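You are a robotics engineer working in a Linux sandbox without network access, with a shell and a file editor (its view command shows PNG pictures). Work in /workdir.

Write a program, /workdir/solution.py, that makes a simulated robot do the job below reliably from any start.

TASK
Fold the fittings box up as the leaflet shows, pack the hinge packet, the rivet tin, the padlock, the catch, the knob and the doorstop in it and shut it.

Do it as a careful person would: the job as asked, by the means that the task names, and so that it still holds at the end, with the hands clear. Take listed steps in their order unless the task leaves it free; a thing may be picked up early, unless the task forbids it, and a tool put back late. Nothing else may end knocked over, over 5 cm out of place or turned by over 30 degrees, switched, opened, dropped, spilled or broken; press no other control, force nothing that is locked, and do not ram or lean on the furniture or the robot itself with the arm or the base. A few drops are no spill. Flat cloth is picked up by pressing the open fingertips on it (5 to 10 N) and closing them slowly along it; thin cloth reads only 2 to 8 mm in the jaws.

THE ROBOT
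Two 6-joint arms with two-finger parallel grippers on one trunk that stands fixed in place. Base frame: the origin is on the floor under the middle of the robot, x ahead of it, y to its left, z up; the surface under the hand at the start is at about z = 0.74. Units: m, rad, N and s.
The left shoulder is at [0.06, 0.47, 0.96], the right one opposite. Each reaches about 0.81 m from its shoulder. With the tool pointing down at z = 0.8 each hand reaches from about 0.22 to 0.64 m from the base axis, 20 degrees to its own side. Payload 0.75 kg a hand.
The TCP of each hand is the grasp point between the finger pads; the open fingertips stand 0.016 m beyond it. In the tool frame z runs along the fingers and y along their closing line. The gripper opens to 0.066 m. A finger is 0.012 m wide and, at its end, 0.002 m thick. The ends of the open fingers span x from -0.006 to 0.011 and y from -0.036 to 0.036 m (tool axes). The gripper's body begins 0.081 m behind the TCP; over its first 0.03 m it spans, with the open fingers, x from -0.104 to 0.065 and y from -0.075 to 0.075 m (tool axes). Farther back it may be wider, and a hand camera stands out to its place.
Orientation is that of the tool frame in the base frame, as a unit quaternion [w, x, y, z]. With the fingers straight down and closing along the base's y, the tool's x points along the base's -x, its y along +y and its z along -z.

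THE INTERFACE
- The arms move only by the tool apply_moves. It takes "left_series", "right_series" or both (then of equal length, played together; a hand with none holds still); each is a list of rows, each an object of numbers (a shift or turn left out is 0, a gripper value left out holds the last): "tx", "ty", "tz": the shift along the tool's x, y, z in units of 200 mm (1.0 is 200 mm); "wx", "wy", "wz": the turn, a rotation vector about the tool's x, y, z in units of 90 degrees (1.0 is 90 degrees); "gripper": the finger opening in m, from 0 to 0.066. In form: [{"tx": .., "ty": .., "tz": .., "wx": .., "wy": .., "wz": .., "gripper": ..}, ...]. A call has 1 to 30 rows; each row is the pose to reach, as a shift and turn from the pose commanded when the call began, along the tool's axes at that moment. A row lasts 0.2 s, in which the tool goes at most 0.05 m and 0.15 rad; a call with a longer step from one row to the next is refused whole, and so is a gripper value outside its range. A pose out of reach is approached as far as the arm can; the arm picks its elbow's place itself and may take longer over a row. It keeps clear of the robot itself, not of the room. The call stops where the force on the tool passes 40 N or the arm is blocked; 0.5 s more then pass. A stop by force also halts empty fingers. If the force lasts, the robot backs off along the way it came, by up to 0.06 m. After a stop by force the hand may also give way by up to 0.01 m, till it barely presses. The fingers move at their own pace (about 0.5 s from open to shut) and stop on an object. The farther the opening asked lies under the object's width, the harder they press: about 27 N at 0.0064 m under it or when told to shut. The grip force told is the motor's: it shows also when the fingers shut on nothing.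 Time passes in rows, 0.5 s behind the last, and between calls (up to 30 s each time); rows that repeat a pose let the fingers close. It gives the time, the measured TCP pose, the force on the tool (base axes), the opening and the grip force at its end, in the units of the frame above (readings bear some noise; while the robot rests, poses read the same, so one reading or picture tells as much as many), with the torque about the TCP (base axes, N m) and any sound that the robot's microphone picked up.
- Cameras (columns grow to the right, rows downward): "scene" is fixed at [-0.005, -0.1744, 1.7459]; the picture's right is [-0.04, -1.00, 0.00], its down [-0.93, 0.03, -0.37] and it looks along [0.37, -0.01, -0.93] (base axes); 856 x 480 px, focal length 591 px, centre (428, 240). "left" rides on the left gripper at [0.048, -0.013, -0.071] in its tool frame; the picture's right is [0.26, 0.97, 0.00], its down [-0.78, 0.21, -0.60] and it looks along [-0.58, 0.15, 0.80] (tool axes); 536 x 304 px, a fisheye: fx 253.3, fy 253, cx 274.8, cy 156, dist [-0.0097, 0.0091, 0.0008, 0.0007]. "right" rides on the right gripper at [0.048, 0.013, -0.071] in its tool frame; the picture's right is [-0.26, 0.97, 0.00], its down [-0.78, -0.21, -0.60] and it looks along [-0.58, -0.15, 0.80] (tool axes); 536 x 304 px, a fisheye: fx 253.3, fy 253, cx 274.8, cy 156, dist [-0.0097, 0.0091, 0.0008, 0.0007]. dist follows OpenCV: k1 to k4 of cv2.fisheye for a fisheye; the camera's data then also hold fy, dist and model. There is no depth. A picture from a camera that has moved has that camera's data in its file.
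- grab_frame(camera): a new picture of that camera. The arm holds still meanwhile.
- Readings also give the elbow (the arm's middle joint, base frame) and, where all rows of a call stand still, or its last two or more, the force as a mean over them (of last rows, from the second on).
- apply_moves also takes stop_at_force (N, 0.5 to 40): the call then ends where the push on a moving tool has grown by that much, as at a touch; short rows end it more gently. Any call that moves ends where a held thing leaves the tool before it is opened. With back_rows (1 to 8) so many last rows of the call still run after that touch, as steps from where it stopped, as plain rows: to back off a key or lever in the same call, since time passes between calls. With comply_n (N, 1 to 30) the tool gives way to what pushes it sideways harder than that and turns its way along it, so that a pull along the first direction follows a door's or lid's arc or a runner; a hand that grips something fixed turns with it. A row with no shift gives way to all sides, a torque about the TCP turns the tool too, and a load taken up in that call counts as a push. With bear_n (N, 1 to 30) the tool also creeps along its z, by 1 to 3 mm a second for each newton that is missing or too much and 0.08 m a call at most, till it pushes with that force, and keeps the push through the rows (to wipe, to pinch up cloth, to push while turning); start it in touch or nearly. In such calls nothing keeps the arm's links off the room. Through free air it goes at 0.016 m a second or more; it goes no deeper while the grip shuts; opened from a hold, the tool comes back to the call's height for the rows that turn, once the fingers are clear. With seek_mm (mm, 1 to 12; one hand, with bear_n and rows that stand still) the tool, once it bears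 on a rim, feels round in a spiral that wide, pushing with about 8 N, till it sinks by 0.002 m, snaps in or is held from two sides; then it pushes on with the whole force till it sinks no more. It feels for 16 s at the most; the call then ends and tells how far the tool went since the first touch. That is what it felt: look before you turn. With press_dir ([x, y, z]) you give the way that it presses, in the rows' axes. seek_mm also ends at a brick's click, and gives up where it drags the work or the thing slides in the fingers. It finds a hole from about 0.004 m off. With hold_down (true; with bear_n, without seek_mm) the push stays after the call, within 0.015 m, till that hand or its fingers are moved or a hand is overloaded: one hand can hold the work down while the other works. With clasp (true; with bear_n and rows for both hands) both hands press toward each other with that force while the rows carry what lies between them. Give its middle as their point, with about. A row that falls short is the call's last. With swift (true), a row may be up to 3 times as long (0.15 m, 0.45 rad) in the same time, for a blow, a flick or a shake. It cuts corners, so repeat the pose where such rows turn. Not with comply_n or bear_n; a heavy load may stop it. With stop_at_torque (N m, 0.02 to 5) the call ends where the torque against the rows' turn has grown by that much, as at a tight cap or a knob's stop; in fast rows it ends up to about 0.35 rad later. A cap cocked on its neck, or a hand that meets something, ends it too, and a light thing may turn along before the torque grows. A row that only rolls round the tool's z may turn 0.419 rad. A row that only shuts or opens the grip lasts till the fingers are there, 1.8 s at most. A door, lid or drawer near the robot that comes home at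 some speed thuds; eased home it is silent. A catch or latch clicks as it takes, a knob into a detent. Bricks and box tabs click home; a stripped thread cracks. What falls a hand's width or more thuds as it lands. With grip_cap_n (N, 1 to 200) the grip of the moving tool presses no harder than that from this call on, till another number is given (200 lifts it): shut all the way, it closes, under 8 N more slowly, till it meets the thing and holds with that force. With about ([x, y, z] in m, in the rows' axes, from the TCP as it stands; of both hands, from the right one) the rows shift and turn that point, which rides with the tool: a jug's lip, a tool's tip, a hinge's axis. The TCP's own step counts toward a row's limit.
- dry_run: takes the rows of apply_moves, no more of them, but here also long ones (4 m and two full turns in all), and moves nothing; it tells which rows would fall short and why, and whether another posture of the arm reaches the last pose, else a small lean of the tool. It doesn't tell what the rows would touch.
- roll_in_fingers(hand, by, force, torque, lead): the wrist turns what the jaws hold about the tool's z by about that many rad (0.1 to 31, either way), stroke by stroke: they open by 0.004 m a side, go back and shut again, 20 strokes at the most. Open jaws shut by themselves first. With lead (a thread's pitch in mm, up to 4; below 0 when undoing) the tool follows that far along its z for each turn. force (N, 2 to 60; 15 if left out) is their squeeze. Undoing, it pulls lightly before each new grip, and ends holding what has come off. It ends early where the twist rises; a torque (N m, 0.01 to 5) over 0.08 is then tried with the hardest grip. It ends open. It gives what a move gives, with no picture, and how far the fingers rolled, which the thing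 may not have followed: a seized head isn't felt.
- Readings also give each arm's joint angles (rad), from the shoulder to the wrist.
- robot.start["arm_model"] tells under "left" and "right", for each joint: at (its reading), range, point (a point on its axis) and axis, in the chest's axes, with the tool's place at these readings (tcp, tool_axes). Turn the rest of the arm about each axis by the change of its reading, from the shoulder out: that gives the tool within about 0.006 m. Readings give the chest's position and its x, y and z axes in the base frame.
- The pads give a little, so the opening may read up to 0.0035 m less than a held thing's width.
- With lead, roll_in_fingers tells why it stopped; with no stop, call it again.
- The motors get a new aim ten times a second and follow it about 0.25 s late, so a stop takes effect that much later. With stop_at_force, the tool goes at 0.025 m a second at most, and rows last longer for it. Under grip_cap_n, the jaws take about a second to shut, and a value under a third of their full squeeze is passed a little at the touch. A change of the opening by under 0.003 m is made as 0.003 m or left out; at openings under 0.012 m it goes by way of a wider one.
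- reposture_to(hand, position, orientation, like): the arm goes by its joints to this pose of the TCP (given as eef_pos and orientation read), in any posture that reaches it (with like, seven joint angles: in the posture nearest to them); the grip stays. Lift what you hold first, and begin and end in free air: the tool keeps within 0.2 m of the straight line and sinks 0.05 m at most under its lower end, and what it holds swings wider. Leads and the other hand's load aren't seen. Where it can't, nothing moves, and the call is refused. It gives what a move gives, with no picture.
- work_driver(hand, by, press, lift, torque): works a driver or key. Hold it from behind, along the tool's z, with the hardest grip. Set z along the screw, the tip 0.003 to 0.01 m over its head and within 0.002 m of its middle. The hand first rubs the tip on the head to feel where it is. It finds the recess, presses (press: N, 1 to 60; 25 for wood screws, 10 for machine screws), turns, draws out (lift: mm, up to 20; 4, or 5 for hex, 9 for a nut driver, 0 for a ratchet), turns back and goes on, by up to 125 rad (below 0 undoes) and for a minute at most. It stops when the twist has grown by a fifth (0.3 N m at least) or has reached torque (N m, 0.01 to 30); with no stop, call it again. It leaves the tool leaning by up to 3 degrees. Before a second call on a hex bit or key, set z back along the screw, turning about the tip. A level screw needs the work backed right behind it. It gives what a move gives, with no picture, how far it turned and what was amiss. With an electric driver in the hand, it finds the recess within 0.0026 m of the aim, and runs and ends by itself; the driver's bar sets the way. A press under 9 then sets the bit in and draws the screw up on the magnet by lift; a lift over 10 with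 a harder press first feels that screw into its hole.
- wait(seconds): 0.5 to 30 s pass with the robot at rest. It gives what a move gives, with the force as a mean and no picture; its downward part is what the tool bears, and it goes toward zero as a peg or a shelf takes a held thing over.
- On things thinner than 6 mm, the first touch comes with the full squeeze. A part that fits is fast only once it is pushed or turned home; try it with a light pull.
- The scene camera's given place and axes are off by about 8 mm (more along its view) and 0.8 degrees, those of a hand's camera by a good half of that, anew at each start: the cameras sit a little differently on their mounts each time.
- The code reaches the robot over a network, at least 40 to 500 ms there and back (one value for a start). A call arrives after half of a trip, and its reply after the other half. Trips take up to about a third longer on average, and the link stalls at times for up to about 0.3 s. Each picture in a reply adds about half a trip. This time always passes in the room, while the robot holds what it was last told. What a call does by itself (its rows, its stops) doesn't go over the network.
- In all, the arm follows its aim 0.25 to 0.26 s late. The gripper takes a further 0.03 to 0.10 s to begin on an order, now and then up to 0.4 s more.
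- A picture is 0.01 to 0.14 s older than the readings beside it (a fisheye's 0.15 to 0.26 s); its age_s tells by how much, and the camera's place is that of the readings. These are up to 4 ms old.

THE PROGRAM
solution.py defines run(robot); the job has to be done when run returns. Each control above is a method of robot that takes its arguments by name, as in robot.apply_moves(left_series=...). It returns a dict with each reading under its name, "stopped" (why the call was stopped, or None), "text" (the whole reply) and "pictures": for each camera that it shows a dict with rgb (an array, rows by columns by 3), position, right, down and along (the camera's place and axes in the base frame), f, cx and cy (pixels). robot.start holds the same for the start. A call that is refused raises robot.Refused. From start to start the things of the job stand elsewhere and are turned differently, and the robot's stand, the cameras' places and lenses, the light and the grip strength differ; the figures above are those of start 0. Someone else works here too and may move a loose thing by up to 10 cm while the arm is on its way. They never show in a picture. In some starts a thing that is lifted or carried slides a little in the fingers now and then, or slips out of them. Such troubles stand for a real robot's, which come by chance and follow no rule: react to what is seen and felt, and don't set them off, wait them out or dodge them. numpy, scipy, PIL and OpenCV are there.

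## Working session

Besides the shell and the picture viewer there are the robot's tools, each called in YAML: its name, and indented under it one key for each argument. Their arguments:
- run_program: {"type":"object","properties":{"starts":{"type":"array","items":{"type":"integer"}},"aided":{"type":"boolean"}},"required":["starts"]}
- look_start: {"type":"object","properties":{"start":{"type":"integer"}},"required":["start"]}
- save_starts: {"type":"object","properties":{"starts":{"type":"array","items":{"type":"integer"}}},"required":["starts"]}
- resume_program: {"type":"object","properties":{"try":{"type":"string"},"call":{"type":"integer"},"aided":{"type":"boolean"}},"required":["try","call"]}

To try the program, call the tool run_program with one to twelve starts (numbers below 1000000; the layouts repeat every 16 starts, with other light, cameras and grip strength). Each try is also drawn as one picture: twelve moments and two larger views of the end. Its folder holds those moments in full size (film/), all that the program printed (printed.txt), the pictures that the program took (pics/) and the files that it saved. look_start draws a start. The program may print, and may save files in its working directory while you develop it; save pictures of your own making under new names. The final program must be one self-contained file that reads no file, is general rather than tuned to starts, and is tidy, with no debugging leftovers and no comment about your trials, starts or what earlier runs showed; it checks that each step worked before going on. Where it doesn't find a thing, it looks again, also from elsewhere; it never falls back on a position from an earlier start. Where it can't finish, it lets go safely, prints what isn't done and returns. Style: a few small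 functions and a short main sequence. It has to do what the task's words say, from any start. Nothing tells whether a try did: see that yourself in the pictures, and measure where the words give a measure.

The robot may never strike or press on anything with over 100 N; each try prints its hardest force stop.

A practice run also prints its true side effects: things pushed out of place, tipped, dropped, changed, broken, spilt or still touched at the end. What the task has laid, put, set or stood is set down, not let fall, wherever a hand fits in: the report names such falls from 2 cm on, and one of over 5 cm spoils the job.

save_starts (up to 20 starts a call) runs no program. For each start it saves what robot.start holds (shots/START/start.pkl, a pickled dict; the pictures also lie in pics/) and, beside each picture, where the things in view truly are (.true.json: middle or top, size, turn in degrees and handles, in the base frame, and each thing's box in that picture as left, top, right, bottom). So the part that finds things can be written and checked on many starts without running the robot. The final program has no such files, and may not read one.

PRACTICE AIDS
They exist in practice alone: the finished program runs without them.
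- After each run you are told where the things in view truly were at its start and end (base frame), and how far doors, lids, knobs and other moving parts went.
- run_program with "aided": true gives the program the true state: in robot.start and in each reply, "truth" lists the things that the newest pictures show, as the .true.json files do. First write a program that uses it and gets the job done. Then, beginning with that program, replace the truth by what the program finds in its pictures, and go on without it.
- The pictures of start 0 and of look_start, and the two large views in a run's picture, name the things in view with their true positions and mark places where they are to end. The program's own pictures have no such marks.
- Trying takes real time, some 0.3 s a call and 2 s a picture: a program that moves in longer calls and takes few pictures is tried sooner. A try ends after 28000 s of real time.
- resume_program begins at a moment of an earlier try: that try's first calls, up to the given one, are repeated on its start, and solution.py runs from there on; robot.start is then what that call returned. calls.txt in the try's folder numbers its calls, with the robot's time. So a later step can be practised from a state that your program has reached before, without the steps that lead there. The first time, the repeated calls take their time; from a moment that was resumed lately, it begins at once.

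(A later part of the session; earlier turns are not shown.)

```bash
cd /workdir; awk '/==== step 11 /{p=1} /==== step 12 /{p=0} p' runs/099_start101/log.txt | cut -c1-330 | tail -50
```

```text
==== step 11 call 517 t1006 cpu51 05:06 packing
522 t1017 look S pack_all 0.53 [382  19   1] [-2.3 -6.1 -0.4] T=80/85 I=100/94 P=72/64 nw=104/98
522 t1017 plan hinge packet 12.0 ('right', 49, [0.0, 0.0, -1.0], [382, -318, 740, 90])
522 t1017 plan hinge packet 12.0 ('right', 49, [0.0, 0.0, -1.0], [330, -2, 743, 91])
522 t1017 plan hinge packet 12.0 ('right', 49, [0.0, 0.0, -1.0], [330, -2, 743, 91])
525 t1026 item hinge packet [ 450 -398  740   89] 0.94 [-8.5 -8.5  0.  -1. ]
527 t1030 held ('hinge packet', 24.400000000000002)
537 t1049 plan rivet tin 12.0 ('right', 63, [0.0, 0.0, -1.0], [400, -330, 740, 0])
537 t1049 plan rivet tin 12.0 ('right', 63, [0.0, 0.0, -1.0], [434, -14, 743, 91])
537 t1049 plan rivet tin 12.0 ('right', 63, [0.0, 0.0, -1.0], [434, -14, 743, 91])
541 t1060 item rivet tin [ 296 -372  740    0] 0.93 [-8.5 -4.5  0.   0. ]
543 t1065 held ('rivet tin', 37.8)
   force 554 right [-23. -28.   6.] grip
555 t1086 plan padlock 12.0 ('right', 58, [0.0, 0.0, -1.0], [380, -322, 740, 0])
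555 t1086 plan padlock 12.0 ('right', 58, [0.0, 0.0, -1.0], [380, -6, 743, 91])
555 t1086 plan padlock 12.0 ('right', 58, [0.0, 0.0, -1.0], [380, -6, 743, 91])
558 t1092 item padlock [ 534 -396  740    4] 0.80 [-6.5 -9.1  0.   2. ]
560 t1097 held ('padlock', 33.300000000000004)
571 t1117 plan catch -2.7 ('left', 52, [0.47, -0.38, -0.8], [400, 330, 740, 0])
571 t1117 plan catch -9.2 ('left', 52, [0.44, -0.26, -0.86], [434, 41, 743, -89])
571 t1117 plan catch -9.2 ('left', 52, [0.44, -0.26, -0.86], [434, 41, 743, -89])
577 t1134 item catch [689 237 740 294] 0.87 [  3. -14.   0.   1.]
579 t1138 held ('catch', 16.5)
   !! 581 stopped in row 6 (left hand): the held thing left the tool; the commanded pose is now the measured one
581 t1142 FAILED stopped in row 6 (left hand): the held thing left the tool; the commanded pose is now the measured one ['pack_all:1909', 'pack:1288', 'carry:1244', 'set_down:1221', 'travel:1043', 'swing:925', 'play:847'] l[261 201 107]e[0 0 0]w0F[-4  2 -1]
587 t1153 look S review 0.52 [382  19   1] [-1.8 -5.8 -0.3] T=80/85 I=100/94 P=72/64 nw=104/98
590 t1156 look S pack_all 0.52 [382  19   1] [-1.7 -5.8 -0.4] T=80/85 I=100/94 P=72/64 nw=104/98
590 t1156 plan catch 1.4 ('left', 52, [0.33, -0.09, -0.94], [400, 330, 740, 90])
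590 t1156 plan catch 1.4 ('left', 52, [0.33, -0.09, -0.94], [434, 42, 743, 91])
590 t1156 plan catch 1.4 ('left', 52, [0.33, -0.09, -0.94], [434, 42, 743, 91])
595 t1167 item catch [676 258 740 245] 0.78 [  0.5 -13.5   0.    0. ]
595 t1167 plan catch -0.4 ('left', 52, [0.31, -0.14, -0.94], [434, 42, 743, -89])
598 t1170 item catch [678 258 740 247] 0.82 [  1.5 -13.5   0.    2. ]
603 t1179 held ('catch', 0.0)
603 t1179 FAILED the catch is not in the fingers ['pack_all:1909', 'pack:1288', 'carry:1240', 'check_grip:1213'] l[299 225  24]e[ 4  1 12]w0F[11 -4 -2]
609 t1190 look S review 0.52 [382  19   1] [-1.7 -5.9 -0.4] T=80/85 I=100/94 P=73/64 nw=104/98
612 t1194 look S pack_all 0.52 [382  19   1] [-1.8 -5.9 -0.4] T=80/85 I=100/94 P=73/64 nw=103/98
612 t1194 plan catch -0.8 ('left', 52, [0.3, -0.17, -0.94], [400, 330, 740, 45])
612 t1194 plan catch -0.8 ('left', 52, [0.3, -0.17, -0.94], [434, 42, 743, 91])
612 t1194 plan catch -0.8 ('left', 52, [0.3, -0.17, -0.94], [434, 42, 743, 91])
616 t1204 item catch [694 250 740  67] 0.80 [  0.  -13.5   0.    0. ]
616 t1204 plan catch -inf None
616 t1204 FAILED the catch is out of reach ['pack_all:1909', 'pack:1288', 'carry:1235', 'approach:1197'] l[295 227  54]e[1 1 0]w52F[ 3  0 -7]
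```

```bash
cd /workdir; for r in runs/099_start*; do echo $r; grep -E "state \(77, 117\)|state freed|state down" $r/log.txt | head -3 | sed -E 's/ (T|I|F|fbe|nbe|fw|nw|ffe|nfe|fs|ns)=-?[0-9]+(\/-?[0-9]+)?//g; s/ +/ /g' | cut -c1-200; done
```

```text
runs/099_start100
776 t1675 state (77, 117) [381 12 -1] B=90 L=76 P=129 l[ 4 41 70]e[-4 -5 1]w27F[ 2 -1 5] r[ 2 -77 44]e[-3 4 2]w66F[ 3 -1 -6]
778 t1679 state freed [382 34 0] B=86 L=78 P=93 l[ 6 41 67]e[-4 -7 6]w65F[ 7 -10 1] r[ -3 -95 46]e[-6 7 4]w66F[ 2 2 -5]
780 t1681 state down [385 32 0] B=86 L=78 P=94 l[ 7 39 67]e[ 0 -10 24]w65F[-10 9 37] r[ -6 -93 46]e[-6 7 4]w66F[ 2 2 -5]
runs/099_start101
runs/099_start102
675 t1091 state (77, 117) [391 21 -2] B=89 L=78 P=118 l[-8 43 69]e[-2 -3 0]w29F[2 1 4] r[ -8 -79 44]e[-1 2 2]w66F[ 6 2 -8]
677 t1093 state freed [391 24 -2] B=90 L=81 P=96 l[-6 64 60]e[-2 -1 -2]w66F[ 9 -10 -3] r[-12 -78 45]e[-5 5 3]w66F[ 4 3 -6]
679 t1094 state down [391 24 -2] B=90 L=91 P=90 l[-7 67 40]e[-2 1 -3]w66F[ 1 -3 5] r[-12 -78 46]e[-5 5 3]w66F[ 4 4 -7]
runs/099_start103
692 t1352 state (77, 117) [379 23 -1] B=86 L=81 P=121 l[-2 37 70]e[-4 -4 1]w28F[2 1 5] r[ -1 -85 47]e[0 1 5]w66F[ 6 3 -6]
694 t1356 state freed [379 48 -1] B=87 L=82 P=93 l[-1 32 66]e[-5 -7 5]w65F[ 6 -10 0] r[ -3 -108 48]e[-2 3 6]w66F[ 4 5 -6]
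696 t1358 state down [380 49 -1] B=87 L=83 P=100 l[ 0 27 62]e[ -2 -11 18]w64F[-6 2 30] r[ -4 -109 49]e[-2 3 6]w66F[ 5 3 -6]
runs/099_start104
683 t1144 state (77, 117) [385 26 -1] B=88 L=78 P=121 l[ 2 39 70]e[-2 -3 1]w28F[3 1 5] r[ -1 -84 44]e[-1 1 2]w66F[ 7 2 -6]
685 t1146 state freed [382 47 -3] B=87 L=82 P=93 l[ 4 37 67]e[-4 -7 5]w65F[ 6 -10 1] r[ 1 -100 45]e[-6 5 2]w66F[ 5 3 -7]
738 t1241 state (77, 117) [385 48 -3] B=87 L=79 P=124 l[ 3 36 71]e[-1 -6 2]w28F[3 1 4] r[ -1 -85 42]e[-1 0 0]w66F[-3 -7 4]
runs/099_start93
656 t1084 state (77, 117) [385 20 -1] B=90 L=76 P=124 l[-3 45 69]e[-3 -3 0]w29F[ 3 -1 4] r[ -7 -75 43]e[-3 3 0]w66F[-1 -4 2]
658 t1086 state freed [386 39 0] B=88 L=78 P=94 l[-3 48 65]e[-3 -5 4]w66F[ 7 -10 0] r[-12 -91 42]e[-7 6 0]w66F[-2 -1 2]
660 t1087 state down [387 38 0] B=90 L=91 P=90 l[-2 55 41]e[-1 2 -2]w66F[ 2 -2 5] r[-14 -90 42]e[-7 6 0]w66F[-2 -2 0]
runs/099_start94
645 t1112 state (77, 117) [384 9 -1] B=90 L=77 P=125 l[-1 45 69]e[-2 -3 0]w28F[3 0 4] r[ -4 -76 47]e[-1 2 5]w66F[ 5 2 -6]
647 t1114 state freed [385 32 -1] B=86 L=79 P=93 l[-2 42 67]e[-4 -7 6]w66F[ 6 -10 1] r[ -8 -96 48]e[-4 6 5]w66F[ 3 3 -7]
694 t1205 state (77, 117) [388 32 -2] B=90 L=76 P=122 l[ 0 46 69]e[-4 -4 0]w29F[3 0 4] r[ 2 -76 44]e[0 4 1]w66F[-2 -5 2]
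runs/099_start95
619 t1027 state (77, 117) [389 23 -1] B=87 L=83 P=115 l[-3 48 68]e[-2 -1 -1]w28F[2 3 6] r[ -5 -78 45]e[0 0 3]w66F[ 5 0 -7]
621 t1030 state freed [388 26 -1] B=88 L=83 P=94 l[-3 66 59]e[-4 -2 -2]w66F[ 9 -11 -5] r[ -8 -78 46]e[-4 4 4]w66F[ 4 3 -7]
623 t1031 state down [388 26 -1] B=90 L=92 P=88 l[-3 70 39]e[-4 2 -4]w66F[-2 0 5] r[ -8 -78 46]e[-4 4 4]w66F[ 4 4 -6]
runs/099_start96
784 t1335 state (77, 117) [376 22 -2] B=89 L=78 P=122 l[ 1 39 69]e[-4 -4 -1]w28F[2 0 5] r[ 1 -82 44]e[0 2 2]w66F[ 4 0 -8]
786 t1337 state freed [376 25 -2] B=90 L=81 P=96 l[ 3 62 61]e[-2 0 -1]w66F[ 8 -10 -3] r[ -3 -81 45]e[-4 5 3]w66F[ 3 2 -8]
788 t1339 state down [376 25 -2] B=90 L=92 P=88 l[ 3 65 39]e[-3 2 -4]w66F[0 0 7] r[ -3 -81 45]e[-5 6 3]w66F[ 3 2 -6]
runs/099_start97
659 t1163 state (77, 117) [380 31 -1] B=86 L=78 P=122 l[ 2 33 73]e[-2 -6 4]w28F[2 1 4] r[ -2 -88 40]e[-2 0 -2]w66F[-3 -6 3]
661 t1166 state freed [380 32 -1] B=90 L=78 P=97 l[ 4 56 64]e[-1 -4 3]w66F[ 9 -11 -4] r[ -5 -86 41]e[-5 2 -2]w66F[-3 -4 2]
663 t1167 state down [380 32 -1] B=90 L=90 P=90 l[ 4 60 43]e[-1 -1 -1]w66F[-1 -1 6] r[ -5 -86 41]e[-5 2 -2]w66F[-3 -3 3]
runs/099_start98
649 t1193 state (77, 117) [384 27 0] B=89 L=78 P=124 l[ 0 39 69]e[-2 -3 0]w29F[2 0 4] r[ -3 -82 44]e[-1 2 1]w66F[ 4 0 -7]
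651 t1196 state freed [378 50 -3] B=87 L=83 P=93 l[ 2 34 66]e[-5 -8 5]w65F[ 5 -11 2] r[ 3 -101 45]e[-7 6 2]w66F[ 2 2 -6]
702 t1296 state (77, 117) [379 93 -3] B=90 L=76 P=124 l[ 1 40 69]e[-5 -4 0]w28F[2 0 4] r[ 0 -81 44]e[-2 3 2]w66F[-5 -8 1]
runs/099_start99
690 t1258 state (77, 117) [389 18 -1] B=87 L=79 P=120 l[-3 40 71]e[-2 -6 2]w28F[2 0 4] r[ -5 -80 48]e[-1 2 6]w66F[ 7 3 -6]
692 t1260 state freed [389 18 -1] B=88 L=82 P=95 l[-1 65 63]e[-2 -3 1]w66F[ 9 -10 -4] r[ -9 -77 48]e[-4 4 6]w66F[ 5 5 -6]
694 t1261 state down [389 18 -1] B=90 L=91 P=89 l[-2 69 41]e[-2 1 -3]w66F[ 1 -3 6] r[ -9 -77 49]e[-4 4 6]w66F[ 4 4 -6]
```

```bash
cd /workdir; for r in $(ls -d runs/0[6-9]*_start* | tail -120); do f=$r/log.txt; [ -f $f ] || continue; a=$(grep -E "state \(77, 117\)|state freed" $f | head -2 | sed -E 's/ (T|I|F|B|fbe|nbe|fw|nw|ffe|nfe|fs|ns)=-?[0-9]+(\/-?[0-9]+)?//g; s/ +/ /g; s/ r\[.*//; s/^[0-9]+ t[0-9]+ state //' | tr '\n' '|'); [ -n "$a" ] && echo "$(basename $r) $a"; done | cut -c1-210 | tail -60
```

```text
085_start48 freed [356 -9 -16] L=79 P=68 l[-9 73 63]e[-2 -2 0]w66F[ 8 -11 -4]|
085_start58 freed [358 -3 -17] L=80 P=66 l[-7 71 62]e[-2 -1 -2]w66F[ 8 -11 -3]|
088_start64 freed [381 25 -1] L=77 P=98 l[ 4 62 65]e[ 0 -2 1]w66F[ 8 -11 -3]|
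088_start66 freed [380 15 -1] L=79 P=97 l[ 0 63 62]e[-4 -2 -1]w66F[ 8 -11 -4]|
088_start67 freed [387 12 2] L=79 P=97 l[-3 69 64]e[-1 -1 1]w66F[ 9 -10 -4]|
089_start75 freed [383 16 0] L=80 P=97 l[ 3 64 63]e[-2 -3 -1]w66F[ 8 -11 -4]|
089_start77 freed [391 20 -2] L=76 P=98 l[-6 69 68]e[-2 -2 4]w66F[ 9 -11 -4]|
089_start78 freed [384 28 -1] L=78 P=98 l[ 0 64 64]e[-2 -2 1]w66F[ 9 -10 -4]|
089_start79 freed [386 26 -1] L=79 P=97 l[-4 70 63]e[-3 -2 -1]w66F[ 9 -10 -5]|
089_start80 freed [378 27 0] L=79 P=97 l[ 3 63 62]e[-3 -2 -1]w66F[ 8 -11 -4]|
089_start82 freed [380 23 -1] L=78 P=71 l[ 5 63 65]e[-3 -2 2]w66F[ 8 -10 -3]|freed [379 33 -1] L=78 P=97 l[ 5 62 64]e[-2 -2 1]w66F[ 9 -10 -4]|
089_start83 freed [388 11 -2] L=78 P=98 l[ 0 64 64]e[-1 -2 1]w66F[ 9 -11 -4]|
089_start84 freed [377 4 0] L=79 P=97 l[ 6 66 64]e[-3 -3 1]w66F[ 9 -12 -4]|
090_start63 (77, 117) [394 12 -2] L=77 P=119 l[-7 47 69]e[-3 -2 0]w28F[2 0 6]|freed [394 12 -2] L=81 P=97 l[-4 73 60]e[-1 0 -2]w66F[ 9 -10 -4]|
090_start72 (77, 117) [384 14 0] L=75 P=125 l[-2 37 73]e[-6 -6 4]w28F[2 0 4]|(77, 117) [388 17 -1] L=76 P=121 l[ 2 41 69]e[-3 -4 0]w28F[3 0 4]|
090_start76 (77, 117) [390 5 1] L=75 P=118 l[ 0 43 71]e[-2 -2 2]w27F[2 0 5]|
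090_start81 (77, 117) [382 11 1] L=82 P=117 l[ 3 37 68]e[-3 -1 -1]w28F[2 1 5]|freed [382 11 0] L=82 P=95 l[ 4 60 60]e[-3 -1 -1]w66F[ 9 -12 -5]|
090_start85 (77, 117) [383 55 1] L=76 P=122 l[-1 35 70]e[-2 -4 1]w29F[ 2 -1 4]|freed [382 57 1] L=81 P=97 l[ 2 60 60]e[-1 -1 -1]w66F[10 -9 -5]|
090_start86 (77, 117) [391 5 -1] L=77 P=120 l[-8 44 68]e[-4 -4 -1]w29F[1 1 6]|freed [391 6 -1] L=81 P=97 l[-6 70 60]e[-3 0 -2]w66F[ 8 -10 -4]|
090_start87 (77, 117) [382 16 0] L=76 P=124 l[ 7 38 71]e[-3 -4 2]w28F[2 0 5]|(77, 117) [382 21 -1] L=77 P=121 l[ 6 39 70]e[-4 -5 1]w29F[2 1 4]|
090_start88 (77, 117) [387 13 -1] L=77 P=121 l[-2 40 70]e[-3 -4 1]w28F[3 0 5]|freed [385 14 0] L=81 P=97 l[ 3 67 60]e[-3 0 -1]w66F[ 9 -10 -4]|
090_start89 (77, 117) [387 9 -1] L=77 P=122 l[ 1 41 71]e[-1 -4 2]w29F[3 0 4]|freed [386 10 -1] L=81 P=96 l[ 4 68 60]e[-1 1 -1]w66F[ 10 -11 -5]|
090_start90 (77, 117) [383 22 -1] L=79 P=111 l[ 0 45 68]e[-3 -1 -1]w29F[2 3 6]|freed [383 22 -1] L=80 P=97 l[ 1 65 62]e[-3 -3 0]w66F[ 8 -11 -4]|
090_start91 (77, 117) [382 23 -1] L=75 P=123 l[ 1 39 72]e[-3 -3 3]w28F[3 1 5]|freed [381 25 -2] L=80 P=97 l[ 3 63 62]e[-2 0 1]w66F[ 8 -10 -4]|
090_start92 (77, 117) [388 17 -1] L=75 P=122 l[-14 40 72]e[-2 -3 3]w29F[2 1 6]|freed [387 22 -2] L=79 P=97 l[-13 60 63]e[-1 -2 1]w66F[ 8 -10 -4]|
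099_start100 (77, 117) [381 12 -1] L=76 P=129 l[ 4 41 70]e[-4 -5 1]w27F[ 2 -1 5]|freed [382 34 0] L=78 P=93 l[ 6 41 67]e[-4 -7 6]w65F[ 7 -10 1]|
099_start102 (77, 117) [391 21 -2] L=78 P=118 l[-8 43 69]e[-2 -3 0]w29F[2 1 4]|freed [391 24 -2] L=81 P=96 l[-6 64 60]e[-2 -1 -2]w66F[ 9 -10 -3]|
099_start103 (77, 117) [379 23 -1] L=81 P=121 l[-2 37 70]e[-4 -4 1]w28F[2 1 5]|freed [379 48 -1] L=82 P=93 l[-1 32 66]e[-5 -7 5]w65F[ 6 -10 0]|
099_start104 (77, 117) [385 26 -1] L=78 P=121 l[ 2 39 70]e[-2 -3 1]w28F[3 1 5]|freed [382 47 -3] L=82 P=93 l[ 4 37 67]e[-4 -7 5]w65F[ 6 -10 1]|
099_start93 (77, 117) [385 20 -1] L=76 P=124 l[-3 45 69]e[-3 -3 0]w29F[ 3 -1 4]|freed [386 39 0] L=78 P=94 l[-3 48 65]e[-3 -5 4]w66F[ 7 -10 0]|
099_start94 (77, 117) [384 9 -1] L=77 P=125 l[-1 45 69]e[-2 -3 0]w28F[3 0 4]|freed [385 32 -1] L=79 P=93 l[-2 42 67]e[-4 -7 6]w66F[ 6 -10 1]|
099_start95 (77, 117) [389 23 -1] L=83 P=115 l[-3 48 68]e[-2 -1 -1]w28F[2 3 6]|freed [388 26 -1] L=83 P=94 l[-3 66 59]e[-4 -2 -2]w66F[ 9 -11 -5]|
099_start96 (77, 117) [376 22 -2] L=78 P=122 l[ 1 39 69]e[-4 -4 -1]w28F[2 0 5]|freed [376 25 -2] L=81 P=96 l[ 3 62 61]e[-2 0 -1]w66F[ 8 -10 -3]|
099_start97 (77, 117) [380 31 -1] L=78 P=122 l[ 2 33 73]e[-2 -6 4]w28F[2 1 4]|freed [380 32 -1] L=78 P=97 l[ 4 56 64]e[-1 -4 3]w66F[ 9 -11 -4]|
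099_start98 (77, 117) [384 27 0] L=78 P=124 l[ 0 39 69]e[-2 -3 0]w29F[2 0 4]|freed [378 50 -3] L=83 P=93 l[ 2 34 66]e[-5 -8 5]w65F[ 5 -11 2]|
099_start99 (77, 117) [389 18 -1] L=79 P=120 l[-3 40 71]e[-2 -6 2]w28F[2 0 4]|freed [389 18 -1] L=82 P=95 l[-1 65 63]e[-2 -3 1]w66F[ 9 -10 -4]|
```

```bash
cd /workdir; cat src/b_box.py src/f_rig.py
```

```text
# ---------------------------------------------------------------- the box

Panel = namedtuple('Panel', 'parent hinge axis outline')
SKIN = 1.5  # half the card's thickness; the hinges lie half way through it


def mirrored(points, su=1, sv=1):
    return np.array(points, float)[::su * sv] * (su, sv)


def symmetric(*half):
    return np.vstack([half, mirrored(half, -1)])


def make_panels():
    """The blank's panels, each after its parent, with counter-clockwise outlines."""
    panels = {
        'base': Panel(None, (0, 0), (1, 0), symmetric((96.4, -74.1), (96.4, 74.1))),
        'front': Panel('base', (0, 74.1), (1, 0), symmetric((97.7, 74.1), (97.7, 125.2))),
        'top': Panel('front', (0, 125.2), (1, 0), symmetric((93.7, 125.2), (93.7, 131.9))),
        'inner': Panel('top', (0, 131.9), (1, 0),
                       symmetric((93.7, 131.9), (90.8, 180), (71, 180), (69, 183), (38, 183), (36, 180))),
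        'back': Panel('base', (0, -74.1), (-1, 0), symmetric((96.3, -125), (96.3, -74.1))),
        'lid': Panel('back', (0, -125), (-1, 0), symmetric((92.3, -263.3), (92.3, -125))),
        'flap': Panel('lid', (0, -263.3), (-1, 0), symmetric((75.7, -306.1), (87.7, -263.3)))}
    side = [(96.4, -70.7), (147.8, -70.7), (147.8, 70.7), (96.4, 70.7)]
    ear = [(99.4, 70.7), (145.9, 70.7), (145.9, 110), (136, 129.7), (99.4, 129.7)]
    wing = [(92.3, -131), (92.3, -257), (135.5, -241), (135.5, -178), (121, -152.5), (112, -142.5), (101, -134)]
    for s, name in ((1, 'far'), (-1, 'near')):
        panels[name + ' side'] = Panel('base', (96.4 * s, 0), (0, -s), mirrored(side, s))
        panels[name + ' front ear'] = Panel(name + ' side', (0, 70.7), (1, 0), mirrored(ear, s))
        panels[name + ' back ear'] = Panel(name + ' side', (0, -70.7), (-1, 0), mirrored(ear, s, -1))
        panels[name + ' wing'] = Panel('lid', (92.3 * s, 0), (0, -s), mirrored(wing, s))
    return panels


PANELS = make_panels()
INDEX = {name: i for i, name in enumerate(PANELS)}
SLOTS = [mirrored([(35, 65.2), (35, 69.7), (71, 69.7), (71, 65.2)], s) for s in (1, -1)]


def sample_borders(step=4):
    """Points on the panels' borders: place, direction, panel, and the hinge there (0 at a cut edge)."""
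    rows = []
    for i, outline in [*enumerate(p.outline for p in PANELS.values()), *((0, slot) for slot in SLOTS)]:
        for a, b in zip(outline, np.roll(outline, -1, 0)):
            n, t = int(norm(b - a) / step), unit(b - a)
            points = a + np.outer((np.arange(n) + 0.5) / max(n, 1), b - a)
            hinge = np.zeros(n)
            for k, other in enumerate(PANELS.values()):
                hinge[inside(other.outline, points + 0.3 * vec(t[1], -t[0])) & (k != i)] = max(i, k)
            rows += [(*p, 0, *t, 0, i, h) for p, h in zip(points, hinge) if n > 1]
    rows = np.array(rows)
    return rows[:, :3], rows[:, 3:6], rows[:, 6].astype(int), rows[:, 7].astype(int)


BORDER, BORDER_DIR, BORDER_PANEL, BORDER_HINGE = sample_borders()
RIM, OUTLINE, FLUTES = range(3)  # edges in a picture: a face ends, the card ends, or its cut edge is in view
GRID = vec(*product(range(-145, 150, 10), range(-303, 190, 10), [0]))
FACE_PANEL, FACE = zip(*((i, point) for i, p in enumerate(PANELS.values()) for point in GRID[inside(p.outline, GRID)]))


def hinges_of(scan):
    """The hinges that a scan names. Those that move together share one key."""
    return [str(name) for key in scan for name in np.atleast_1d(key)]


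class Box:
    """Where the box lies, and how far each of its hinges is bent."""

    def __init__(self, x, y, yaw=0, angles=None):
        self.place, self.angles = vec(x, y, yaw), dict(angles or {})

    @property
    def axes(self):
        return yawed(self.place[2])

    def point(self, p):
        return vec(*self.place[:2], BENCH) + np.asarray(p, float) @ self.axes.T

    def local(self, p):
        return (p - vec(*self.place[:2], BENCH)) @ self.axes

    def angle(self, name):
        return self.angles.get(name, 0) if isinstance(name, str) else [*map(self.angle, name)]

    def bent(self, angles):
        return Box(*self.place, {**self.angles, **angles})

    def variants(self, scan):
        """The box at each combination of the angles to try for some hinges."""
        options = [[*angles] or [self.angle(key)] for key, angles in scan.items()]
        return [self.bent(dict(zip(hinges_of(scan), np.hstack([[], *angles])))) for angles in product(*options)]

    def frames(self):
        """Each panel's axes and origin in the box's frame."""
        R, t = [np.eye(3)], [UP * SKIN]
        for name, panel in list(PANELS.items())[1:]:
            turn = rotation(vec(*panel.axis, 0) * np.radians(self.angle(name)))
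            hinge, k = vec(*panel.hinge, 0), INDEX[panel.parent]
            R.append(R[k] @ turn)
            t.append(t[k] + R[k] @ (hinge - turn @ hinge))
        return np.array(R), np.array(t)

    def on(self, panel, p, angles):
        """Where a point of the flat blank gets to with its panel at these angles, and that panel's axes."""
        R, t = self.bent(angles).frames()
        return R[INDEX[panel]] @ vec(*p) + t[INDEX[panel]], R[INDEX[panel]]

    def carry(self, panels, points):
        R, t = self.frames()
        return self.point(np.einsum('nij,nj->ni', R[panels], points) + t[panels])

    def faces(self):
        return self.carry([*FACE_PANEL], vec(*FACE))

    def surface(self):
        return np.vstack([self.carry(BORDER_PANEL, BORDER), self.faces()])

    def edges(self, eye):
        """The border points that an eye sees: their numbers, their places on the panels, and their kinds."""
        R, t = self.frames()
        eye = self.local(eye)
        eyes = np.einsum('kji,kj->ki', R, eye - t)
        sight = unit(eyes[BORDER_PANEL] - BORDER)
        outward = np.cross(BORDER_DIR, UP)
        away = unit(np.cross(BORDER_DIR, sight)) * np.sign(sight[:, 2:])
        sharp = np.abs([90] + [self.angle(name) for name in list(PANELS)[1:]])[BORDER_HINGE] > 35
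        facing = (outward * sight).sum(1) * (BORDER_HINGE == 0) * (R[BORDER_PANEL, 2, 2] < 0.97)
        width = facing / norm(eyes[BORDER_PANEL] - BORDER, axis=1) * 2 * SKIN
        found = []
        for kind, shown, face, probe in ((RIM, sharp & (abs(sight[:, 2]) > 0.12), np.sign(sight[:, 2]), -outward),
                                         (OUTLINE, sharp, np.sign(away[:, 2]), away),
                                         (FLUTES, width > 0.009, 0 * width, outward)):
            ids = np.flatnonzero(shown)
            places, panel = BORDER[ids] + np.outer(face[ids] * SKIN, UP), BORDER_PANEL[ids]
            probes = np.einsum('nij,nj->ni', R[panel], places + probe[ids]) + t[panel]
            clear = np.ones(len(ids), bool)
            for k, other in enumerate(PANELS.values()):
                p, level = (probes - t[k]) @ R[k], SKIN * np.sign(eyes[k, 2])
                behind = (p[:, 2] - level) * np.sign(level) < -0.5
                hits = p + (eyes[k] - p) * ((level - p[:, 2]) / (eyes[k, 2] - p[:, 2] + 1e-9))[:, None]
                backdrop = (kind == OUTLINE) & (abs(p[:, 2]) < abs(eyes[k, 2]))
                test = np.flatnonzero(clear & (panel != k) & (behind | backdrop))
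                clear[test[inside(other.outline, hits[test])]] = False
            found.append((ids[clear], places[clear], np.full(clear.sum(), kind)))
        return [np.concatenate(part) for part in zip(*found)]
# ---------------------------------------------------------------- moving

def between(a, b, t):
    """The pose that lies a part t of the way from pose a to pose b."""
    return a[0] + (b[0] - a[0]) * t, a[1] @ rotation(rotation_vector(a[1].T @ b[1]) * t)


def strides(a, b, step, turn):
    """How many steps of some length and turn lie between two poses."""
    return max(norm(b[0] - a[0]) / step, norm(rotation_vector(a[1].T @ b[1])) / turn)


def paced(rows):
    """Each arm's rows, with more put in wherever a step would be longer than the robot allows."""
    result = {arm: [arm.command] for arm in rows}
    for moment in zip(*rows.values()):
        legs = [(series, series[-1], row) for series, row in zip(result.values(), moment)]
        count = 1 + int(max(strides(a, b, 48, 0.145) for _, a, b in legs))
        for series, a, b in legs:
            series += [(*between(a, b, (k + 1) / count), b[2]) for k in range(count)]
    return {arm: series[1:] for arm, series in result.items()}


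class Rig:
    """Moves the two arms."""

    def __init__(self, robot):
        self.robot, self.reply, self.clicks = robot, robot.start, 0
        self.left, self.right = self.arms = Arm('left', robot.start), Arm('right', robot.start)

    def other(self, arm):
        return self.right if arm is self.left else self.left

    def call(self, control, **arguments):
        try:
            reply = getattr(self.robot, control)(**arguments)
        except self.robot.Refused as refusal:
            raise Failed(f'a call was refused: {refusal}')
        self.clicks += ''.join(re.findall('heard.*', reply['text'])).count('click')
        if 'time_s' in reply:
            self.reply = reply
            for arm in self.arms:
                arm.read(reply)
        return reply

    def wait(self, seconds):
        self.call('wait', seconds=seconds)

    def anchor(self):
        """Sends the last commands as absolute poses, since the rows only ever tell the way on from them."""
        for arm in self.arms:
            x, y, z, w = Rotation.from_matrix(arm.command[1]).as_quat().tolist()
            self.call('reposture_to', hand=arm.name, position=(arm.command[0] / 1000).tolist(),
                      orientation=[w, x, y, z], like=self.reply[arm.name + '_joint angles'])

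    def play(self, rows, **options):
        """Sends rows for one arm or both, 30 at a time."""
        while any(rows.values()):
            rows = paced(rows)
            reply = self.call('apply_moves', **options, **{
                arm.name + '_series': arm.series(series[:30]) for arm, series in rows.items()})
            ended = re.search(r'(?:stopped in|out of reach.*?) row (\d+)', reply['text'])
            done, count = int(ended.group(1)) if ended else 30, max(map(len, rows.values()))
            for arm, series in rows.items():
                arm.command = series[:done][-1]
            if 'now the measured one' in reply['text']:
                rows = {arm: rows.get(arm, [arm.command] * count) for arm in self.arms}
                for arm in self.arms:
                    arm.command = arm.told
            if 'left the tool' in (reply['stopped'] or '') and not any(len(arm.cargo) for arm in self.arms):
                done = max(done - 1, 1)  # it was only card that slid out of a pinch
                self.anchor()
            elif reply['stopped'] or ended:
                for arm in self.arms:
                    arm.rest()
                raise Failed(reply['stopped'] or 'a pose was out of reach')
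            rows = {arm: series[done:] for arm, series in rows.items()}

    def move(self, arm, *goals, also=(), step=25, turn=0.11, hold=0, **options):
        """Moves in straight lines through the goals, and the other arm in step with it through its own."""
        paths = {arm: goals, self.other(arm): also} if also else {arm: goals}
        rows = {mover: [] for mover in paths}
        for k in range(len(goals)):
            legs = {mover: (mover.goal, path[min(k, len(path) - 1)]) for mover, path in paths.items()}
            count = max(max(strides(a, b, step, turn), norm(b.push - a.push) / 6, 1) for a, b in legs.values())
            for mover, (a, b) in legs.items():
                for t in np.linspace(0, 1, int(count + 1.99))[1:]:
                    q = mover.solve(Goal(*between(a, b, t)))[0]
                    rows[mover].append(mover.row(q, b.width, a.push + (b.push - a.push) * t))
                mover.goal = b
        self.play({mover: series + series[-1:] * hold for mover, series in rows.items()}, **options)

    def grip(self, arm, width, rows=4, **options):
        self.move(arm, arm.goal.opened(width), hold=rows - 1, **options)

    def settle(self, arm, tolerance=1.5):
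        """Corrects the command, by a few newtons at most, until the fingertips have got to their goal."""
        limit = 6 * LEVERS / STIFFNESS
        for _ in range(3):
            if norm(arm.tip - arm.goal.tip) < tolerance:
                return
            error = np.where(abs(arm.target - arm.joints) > 0.0015, arm.target - arm.joints, 0)
            arm.bias = np.clip(arm.bias + error * np.where(np.sign(error) * arm.sense > 0.5, 1, 0.5), -limit, limit)
            arm.sense = np.where(error, np.sign(error), arm.sense)
            self.move(arm, arm.goal)

    def route(self, arm, goal, obstacles):
        """Joint angles to pass on the way to a goal: the shortest of some raised and widened ways that is clear."""
        tree, others = cKDTree(obstacles), self.other(arm).balls(whole=True)

        def clearance(q, width):
            balls = arm.balls(q, width)
            room = min((tree.query(balls[:, :3])[0] - balls[:, 3]).min(), headroom(balls).min())
            return min(room, gap(balls, others) - 8), balls[0, :3]

        def via(end, height, shift=(0, 0)):
            tip = vec(*end.tip[:2] + vec(*shift) * (1, arm.side), max(end.tip[2], BENCH + height))
            return np.clip(arm.solve(end._replace(tip=tip))[0], *(LIMITS + (0.12, -0.12)).T + arm.offsets)

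        def danger(way):
            worst = 0
            for k, (a, b) in enumerate(zip(way, way[1:])):
                for t in np.linspace(0, 1, int(abs(b - a) @ LEVERS / 30) + 2)[1:]:
                    clear, place = clearance(a + (b - a) * t, goal.width if k else arm.goal.width)
                    worst = max(worst, min(20, *(c - 3 + 0.2 * norm(place - p) for c, p in ends)) - clear)
            return worst

        first, last = arm.target, arm.solve(goal)[0]
        ends = clearance(first, arm.goal.width), clearance(last, goal.width)
        ways = [[first, first, last]] + [
            [first, via(arm.goal, z), via(arm.goal, z, shift), via(goal, z, shift), via(goal, z), last]
            for z in (70, 110, 160, 220, 290) for shift in ((0, 0), (-50, 0), (0, 90), (-50, 180))]
        tried = []
        for way in sorted(ways, key=lambda way: (abs(np.diff(way, axis=0)) @ LEVERS).sum()):
            tried.append((danger(way), way))
            if not tried[-1][0]:
                break
        worst, way = min(tried, key=lambda pair: pair[0])
        dbg(route=(arm.name, len(tried), worst, [round(c) for c, _ in ends]))
        if worst > 25:
            raise Failed('no way is clear')
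        return way

    def swing(self, arm, way, goal):
        """Moves by the joints along a way to a goal."""
        rows, arm.bias = [], np.zeros(6)
        for k, (a, b) in enumerate(zip(way, way[1:])):
            poses = [arm.forward(q)[:2] for q in np.linspace(a, b, 9)]
            pace = max(strides(*leg, 35, 0.125) for leg in zip(poses, poses[1:]))
            if pace > 0.005 or k == len(way) - 2:
                steps = np.linspace(a, b, int(max(8 * pace, abs(b - a).max() / 0.2)) + 2)[1:]
                rows += [arm.row(q, goal.width if k else arm.goal.width) for q in (*steps, b)]
        arm.goal = goal
        self.play({arm: rows})
```

```bash
cd /workdir; ls dev | tr '\n' ' '; for d in dev/src_09*; do echo $d; done; diff <(awk '/^def hinge_goal/,/^def press_lid/' dev/final_091.py) <(awk '/^def hinge_goal/,/^def press_lid/' src/j_lid.py | grep -v 'dbg('); ls -d dev/src_*; dev/sum.sh 090_start88 12 12 250;  dev/sum.sh 090_start87 12 12 250
```

```text
__pycache__ an10.py an10b.py an10c.py build.py built.py cal.pkl ctl.py data.py design.py ev1.py ev2.py ev3.py ev4.py ev5.py ev6.py final_083.py final_091.py fr2.py fric.py job.py kin.py last.sh lib.py m1.py m2.py m3.py m4.py m5.py mos.py old.py ov.py p.sh pv.py reach.py reach2.py rect.py rm.py rm2.py s14.py shots.py src_080 src_082 src_083 src_085 src_086 src_089 src_090 src_091 src_099 stiff.py sum.sh t.py t1.py t10.py t11.py t12.py t13.py t14.py t15.py t16.py t2.py t20.py t21.py t22.py t23.py t24.py t25.py t26.py t3.py t30.py t4.py t5.py t6.py t7.py t8.py t9.py tail.py tops.py variant.json views.py vis.py x1.py x2.py zm.py zoom.py dev/src_090
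dev/src_091
dev/src_099
dev/src_080
dev/src_082
dev/src_083
dev/src_085
dev/src_086
dev/src_089
dev/src_090
dev/src_091
dev/src_099
## 090_start88
==== step 12 call 737 t1328 cpu90 02:11 shutting the lid
746 t1346 state raised [386 10 -1] B=90 L=46 P=63 nw=97 l[-3 65 59]e[-3 1 0]w39F[-3 4 23] r[ 0 -22 109]e[ 1 -2 -4]w40F[-7 -9 6]
755 t1358 look lr tip_lid 0.41 [384 7 -1] [-1.7 -3. -0.5] L=61/60 P=64/63
757 t1362 state touched [386 10 -1] B=90 L=64 P=70 nw=97 l[ 0 45 99]e[-3 -1 -3]w44F[ 11 -12 -2] r[-9 -4 97]e[-8 3 2]w40F[ 5 5 -5]
763 t1369 state backed [388 13 -1] B=90 L=63 P=75 nw=97 l[ 0 44 100]e[-2 1 -2]w44F[ 8 -8 -3] r[ -4 -85 45]e[0 0 3]w66F[ 0 0 -7]
765 t1371 state [ 64. 100.] [388 13 -1] B=89 L=68 P=109 nw=97 l[-2 36 93]e[-3 -1 -4]w35F[11 -7 -2] r[ -2 -82 47]e[2 3 5]w66F[ 2 -2 -5]
 miss [-3.3 -4.3 -3.8]
767 t1373 state (64, 119) [388 13 -1] B=89 L=65 P=121 nw=97 l[-2 34 95]e[-3 -2 -1]w28F[ 8 -5 0] r[ -2 -82 48]e[2 3 6]w66F[ 3 -1 -5]
 miss [-2.6 -2.9 -1. ]
769 t1376 state (77, 117) [387 13 -1] B=89 L=77 P=121 nw=97 l[-2 40 70]e[-3 -4 1]w28F[3 0 5] r[ -1 -81 49]e[2 4 7]w66F[ 3 -1 -5]
 miss [-2.9 -4.5 0.7]
771 t1378 state (81, 112, 18) [385 14 0] B=90 L=78 P=123 nw=97 l[-1 40 67]e[-6 -6 3]w27F[0 3 0] r[ -2 -81 49]e[1 5 7]w66F[ 2 -1 -4]
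 miss [-5.9 -7.8 2.6]
773 t1380 state freed [385 14 0] B=90 L=81 P=97 nw=97 l[ 3 67 60]e[-3 0 -1]w66F[ 9 -10 -4] r[ -3 -80 50]e[0 6 8]w66F[ 1 0 -4]
775 t1382 state down [385 14 0] B=90 L=91 P=89 nw=97 l[ 3 69 40]e[-3 2 -3]w66F[ 2 -2 5] r[ -3 -80 51]e[0 6 8]w66F[ 2 2 -5]
778 t1390 state home [385 14 0] B=90 L=92 P=88 nw=97 l[ 2 72 37]e[-4 5 -6]w66F[ 0 0 13] r[ -2 -79 52]e[ 1 7 10]w66F[ 2 1 -4]
789 t1410 look S review 0.65 [386 12 -1] [ 1.4 -1.6 -0.8] nbe=83/89
798 t1433 look S inspect 0.54 [385 12 -1] [ 0.4 -3.1 -1. ] B=89/88 L=91/92 P=88/87 nbe=83/89
## 090_start87
==== step 12 call 710 t1226 cpu81 02:08 shutting the lid
718 t1244 state raised [383 11 1] B=90 L=45 P=59 nw=97 l[ 7 64 60]e[1 1 2]w40F[ 0 2 24] r[ 5 -22 110]e[ 1 -2 -4]w40F[-7 -8 5]
726 t1255 look lr tip_lid 0.44 [389 10 0] [ 6.1 -2.2 -1. ] L=60/59 P=59/59
731 t1261 state touched [383 12 1] B=90 L=64 P=65 nw=96 l[ 9 45 102]e[-3 -2 -1]w44F[0 0 6] r[ 4 -4 99]e[-1 4 4]w40F[ 1 1 -5]
735 t1266 state backed [384 15 0] B=90 L=64 P=71 nw=96 l[ 8 43 101]e[-2 -1 -3]w44F[0 0 5] r[ 5 -82 43]e[0 2 1]w66F[ 9 4 -9]
737 t1268 state [ 64. 100.] [383 16 0] B=90 L=67 P=109 nw=96 l[ 8 36 95]e[-3 -1 -1]w35F[ 9 -6 -1] r[ 4 -82 44]e[-2 3 2]w66F[ 4 -1 -7]
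 miss [-2.9 -2.2 -1.5]
739 t1270 state (64, 119) [383 16 0] B=90 L=62 P=128 nw=96 l[ 7 31 98]e[-3 -3 3]w26F[10 -7 -3] r[ 4 -82 45]e[-2 3 2]w66F[ 3 0 -7]
 miss [-2.8 -3.9 2.5]
741 t1272 state (77, 117) [382 16 0] B=90 L=76 P=124 nw=96 l[ 7 38 71]e[-3 -4 2]w28F[2 0 5] r[ 4 -81 45]e[-3 4 3]w66F[ 2 -1 -6]
 miss [-3. -4.6 2.3]
744 t1276 state (81, 112, 18) [383 17 0] B=86 L=79 P=124 nw=96 l[ 7 35 75]e[-3 -9 11]w26F[-1 2 -5] r[ 4 -79 52]e[-2 7 10]w66F[ 1 -2 -8]
 miss [ -3.3 -11.9 10.7]
745 t1276 FAILED the flap does not go in ['shut:1899', 'tuck_flap:1793', 'guide:1779'] l[ 7 35 75]e[-3 -9 11]w26F[-1 2 -5] r[ 4 -79 52]e[-2 7 10]w66F[ 1 -2 -8]
754 t1293 look S review 0.56 [389 15 -1] [ 6.3 -3.1 -0.8] fbe=83/90
763 t1316 look S inspect 0.46 [389 16 -1] [ 5.7 -2.4 -0.8] B=50/51 L=46/45 P=69/72 fbe=82/89
772 t1344 state raised [383 18 0] B=89 L=52 P=72 nw=96 l[ 8 64 60]e[1 1 1]w39F[-2 2 24] r[ 4 -56 72]e[-1 -1 -3]w40F[-7 -8 4]
779 t1354 look lr tip_lid 0.35 [389 14 -1] [ 5.9 -3.7 -0.6] L=59/59 P=71/72 fbe=81/90
782 t1358 state touched [383 18 0] B=86 L=68 P=72 nw=96 l[ 8 41 103]e[-3 -2 -2]w42F[ 10 -12 -2] r[ 5 -53 69]e[ 0 0 -2]w40F[-2 -4 4]
785 t1362 state backed [383 19 0] B=89 L=64 P=78 nw=96 l[ 8 40 103]e[-3 -1 -2]w42F[ 6 -7 -2] r[ 5 -84 42]e[0 0 0]w66F[-7 -9 5]
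787 t1364 state [ 64. 100.] [383 20 -1] B=90 L=67 P=112 nw=96 l[ 6 36 93]e[-4 -2 -3]w36F[ 9 -6 -3] r[ 5 -81 44]e[-1 3 2]w66F[-4 -8 3]
 miss [-3.7 -5.6 -3.4]
789 t1365 state (64, 119) [383 20 -1] B=90 L=65 P=123 nw=96 l[ 7 35 95]e[-3 -3 -1]w28F[ 9 -4 -4] r[ 5 -81 44]e[-1 4 2]w66F[-4 -7 3]
 miss [-3.1 -2.8 -0.5]
791 t1368 state (77, 117) [382 21 -1] B=90 L=77 P=121 nw=96 l[ 6 39 70]e[-4 -5 1]w29F[2 1 4] r[ 6 -81 44]e[-2 4 2]w66F[-5 -6 3]
 miss [-3.8 -5.1 1.2]
794 t1372 state (81, 112, 18) [384 22 -1] B=88 L=78 P=124 nw=96 l[ 6 37 74]e[-2 -9 9]w26F[0 2 0] r[ 4 -83 44]e[-1 4 2]w66F[0 0 0]
 miss [-2.4 -8.7 9.4]
795 t1372 FAILED the flap does not go in ['shut:1899', 'tuck_flap:1793', 'guide:1779'] l[ 6 37 74]e[-2 -9 9]w26F[0 2 0] r[ 4 -83 44]e[-1 4 2]w66F[0 0 0]
804 t1389 look S review 0.55 [390 14 -2] [ 5.9 -12.2 -0.9] fbe=95/90 nbe=97/87
813 t1412 look S inspect 0.46 [389 23 -2] [ 4.8 -3.3 -0.8] B=50/51 L=46/45 P=72/73 nbe=95/87
822 t1439 state raised [384 25 -1] B=89 L=52 P=73 nw=96 l[ 7 64 60]e[1 1 1]w40F[ 1 2 25] r[ 4 -55 71]e[-1 -1 -3]w40F[-7 -8 3]
829 t1449 look lr tip_lid 0.37 [390 22 -2] [ 6. -3.7 -0.9] L=59/60 P=74/73 fbe=95/90 nbe=96/90
832 t1453 state touched [384 26 -1] B=87 L=67 P=74 nw=96 l[ 9 41 102]e[-2 -2 -1]w41F[ 10 -12 -3] r[ 4 -52 69]e[ 0 1 -2]w40F[-4 -4 4]
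835 t1456 state backed [384 26 -1] B=89 L=64 P=79 nw=96 l[ 9 41 102]e[-2 -2 -1]w41F[ 8 -9 -3] r[ 6 -84 42]e[ 1 -1 -1]w66F[-6 -8 5]
837 t1458 state [ 64. 100.] [383 29 -2] B=90 L=66 P=114 nw=96 l[ 8 35 94]e[-4 -2 -3]w35F[10 -7 -3] r[ 7 -81 44]e[0 4 2]w66F[-2 -6 2]
 miss [-3.6 -7.9 -2.6]
839 t1460 state (64, 119) [383 29 -2] B=90 L=65 P=123 nw=96 l[ 7 35 96]e[-4 -4 1]w28F[ 9 -4 -4] r[ 7 -81 44]e[0 5 2]w66F[-1 -6 2]
 miss [-3.9 -4. 0.6]
841 t1462 state (77, 117) [383 30 -2] B=90 L=76 P=121 nw=96 l[ 6 39 71]e[-4 -6 2]w28F[2 1 5] r[ 7 -81 44]e[-1 5 2]w66F[-1 -4 1]
 miss [-4.2 -6.3 1.7]
843 t1464 state (81, 112, 18) [382 31 -2] B=90 L=80 P=124 nw=96 l[ 7 39 68]e[-6 -8 3]w26F[-2 4 -6] r[ 7 -82 44]e[-2 5 2]w66F[-6 -8 1]
 miss [-5.6 -8.6 3.3]
845 t1467 state freed [382 32 -2] B=90 L=81 P=97 nw=96 l[11 65 61]e[-2 -1 0]w66F[ 9 -10 -4] r[ 5 -81 44]e[-4 7 2]w66F[-4 -5 2]
847 t1468 state down [382 32 -2] B=90 L=91 P=89 nw=96 l[10 67 41]e[-2 1 -2]w66F[ 2 -2 6] r[ 5 -81 44]e[-4 7 2]w66F[-4 -3 1]
850 t1476 state home [382 32 -2] B=90 L=92 P=88 nw=96 l[ 9 69 38]e[-4 3 -5]w66F[ 1 -3 15] r[ 5 -81 45]e[-3 8 3]w66F[-3 -4 0]
861 t1496 look S review 0.65 [390 30 -2] [ 8.2 -2.6 -0.4] nbe=97/89
870 t1518 look S inspect 0.52 [387 30 -2] [ 5.2 -3.3 -0.5] B=88/88 L=91/92 P=86/88 nbe=95/89
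```

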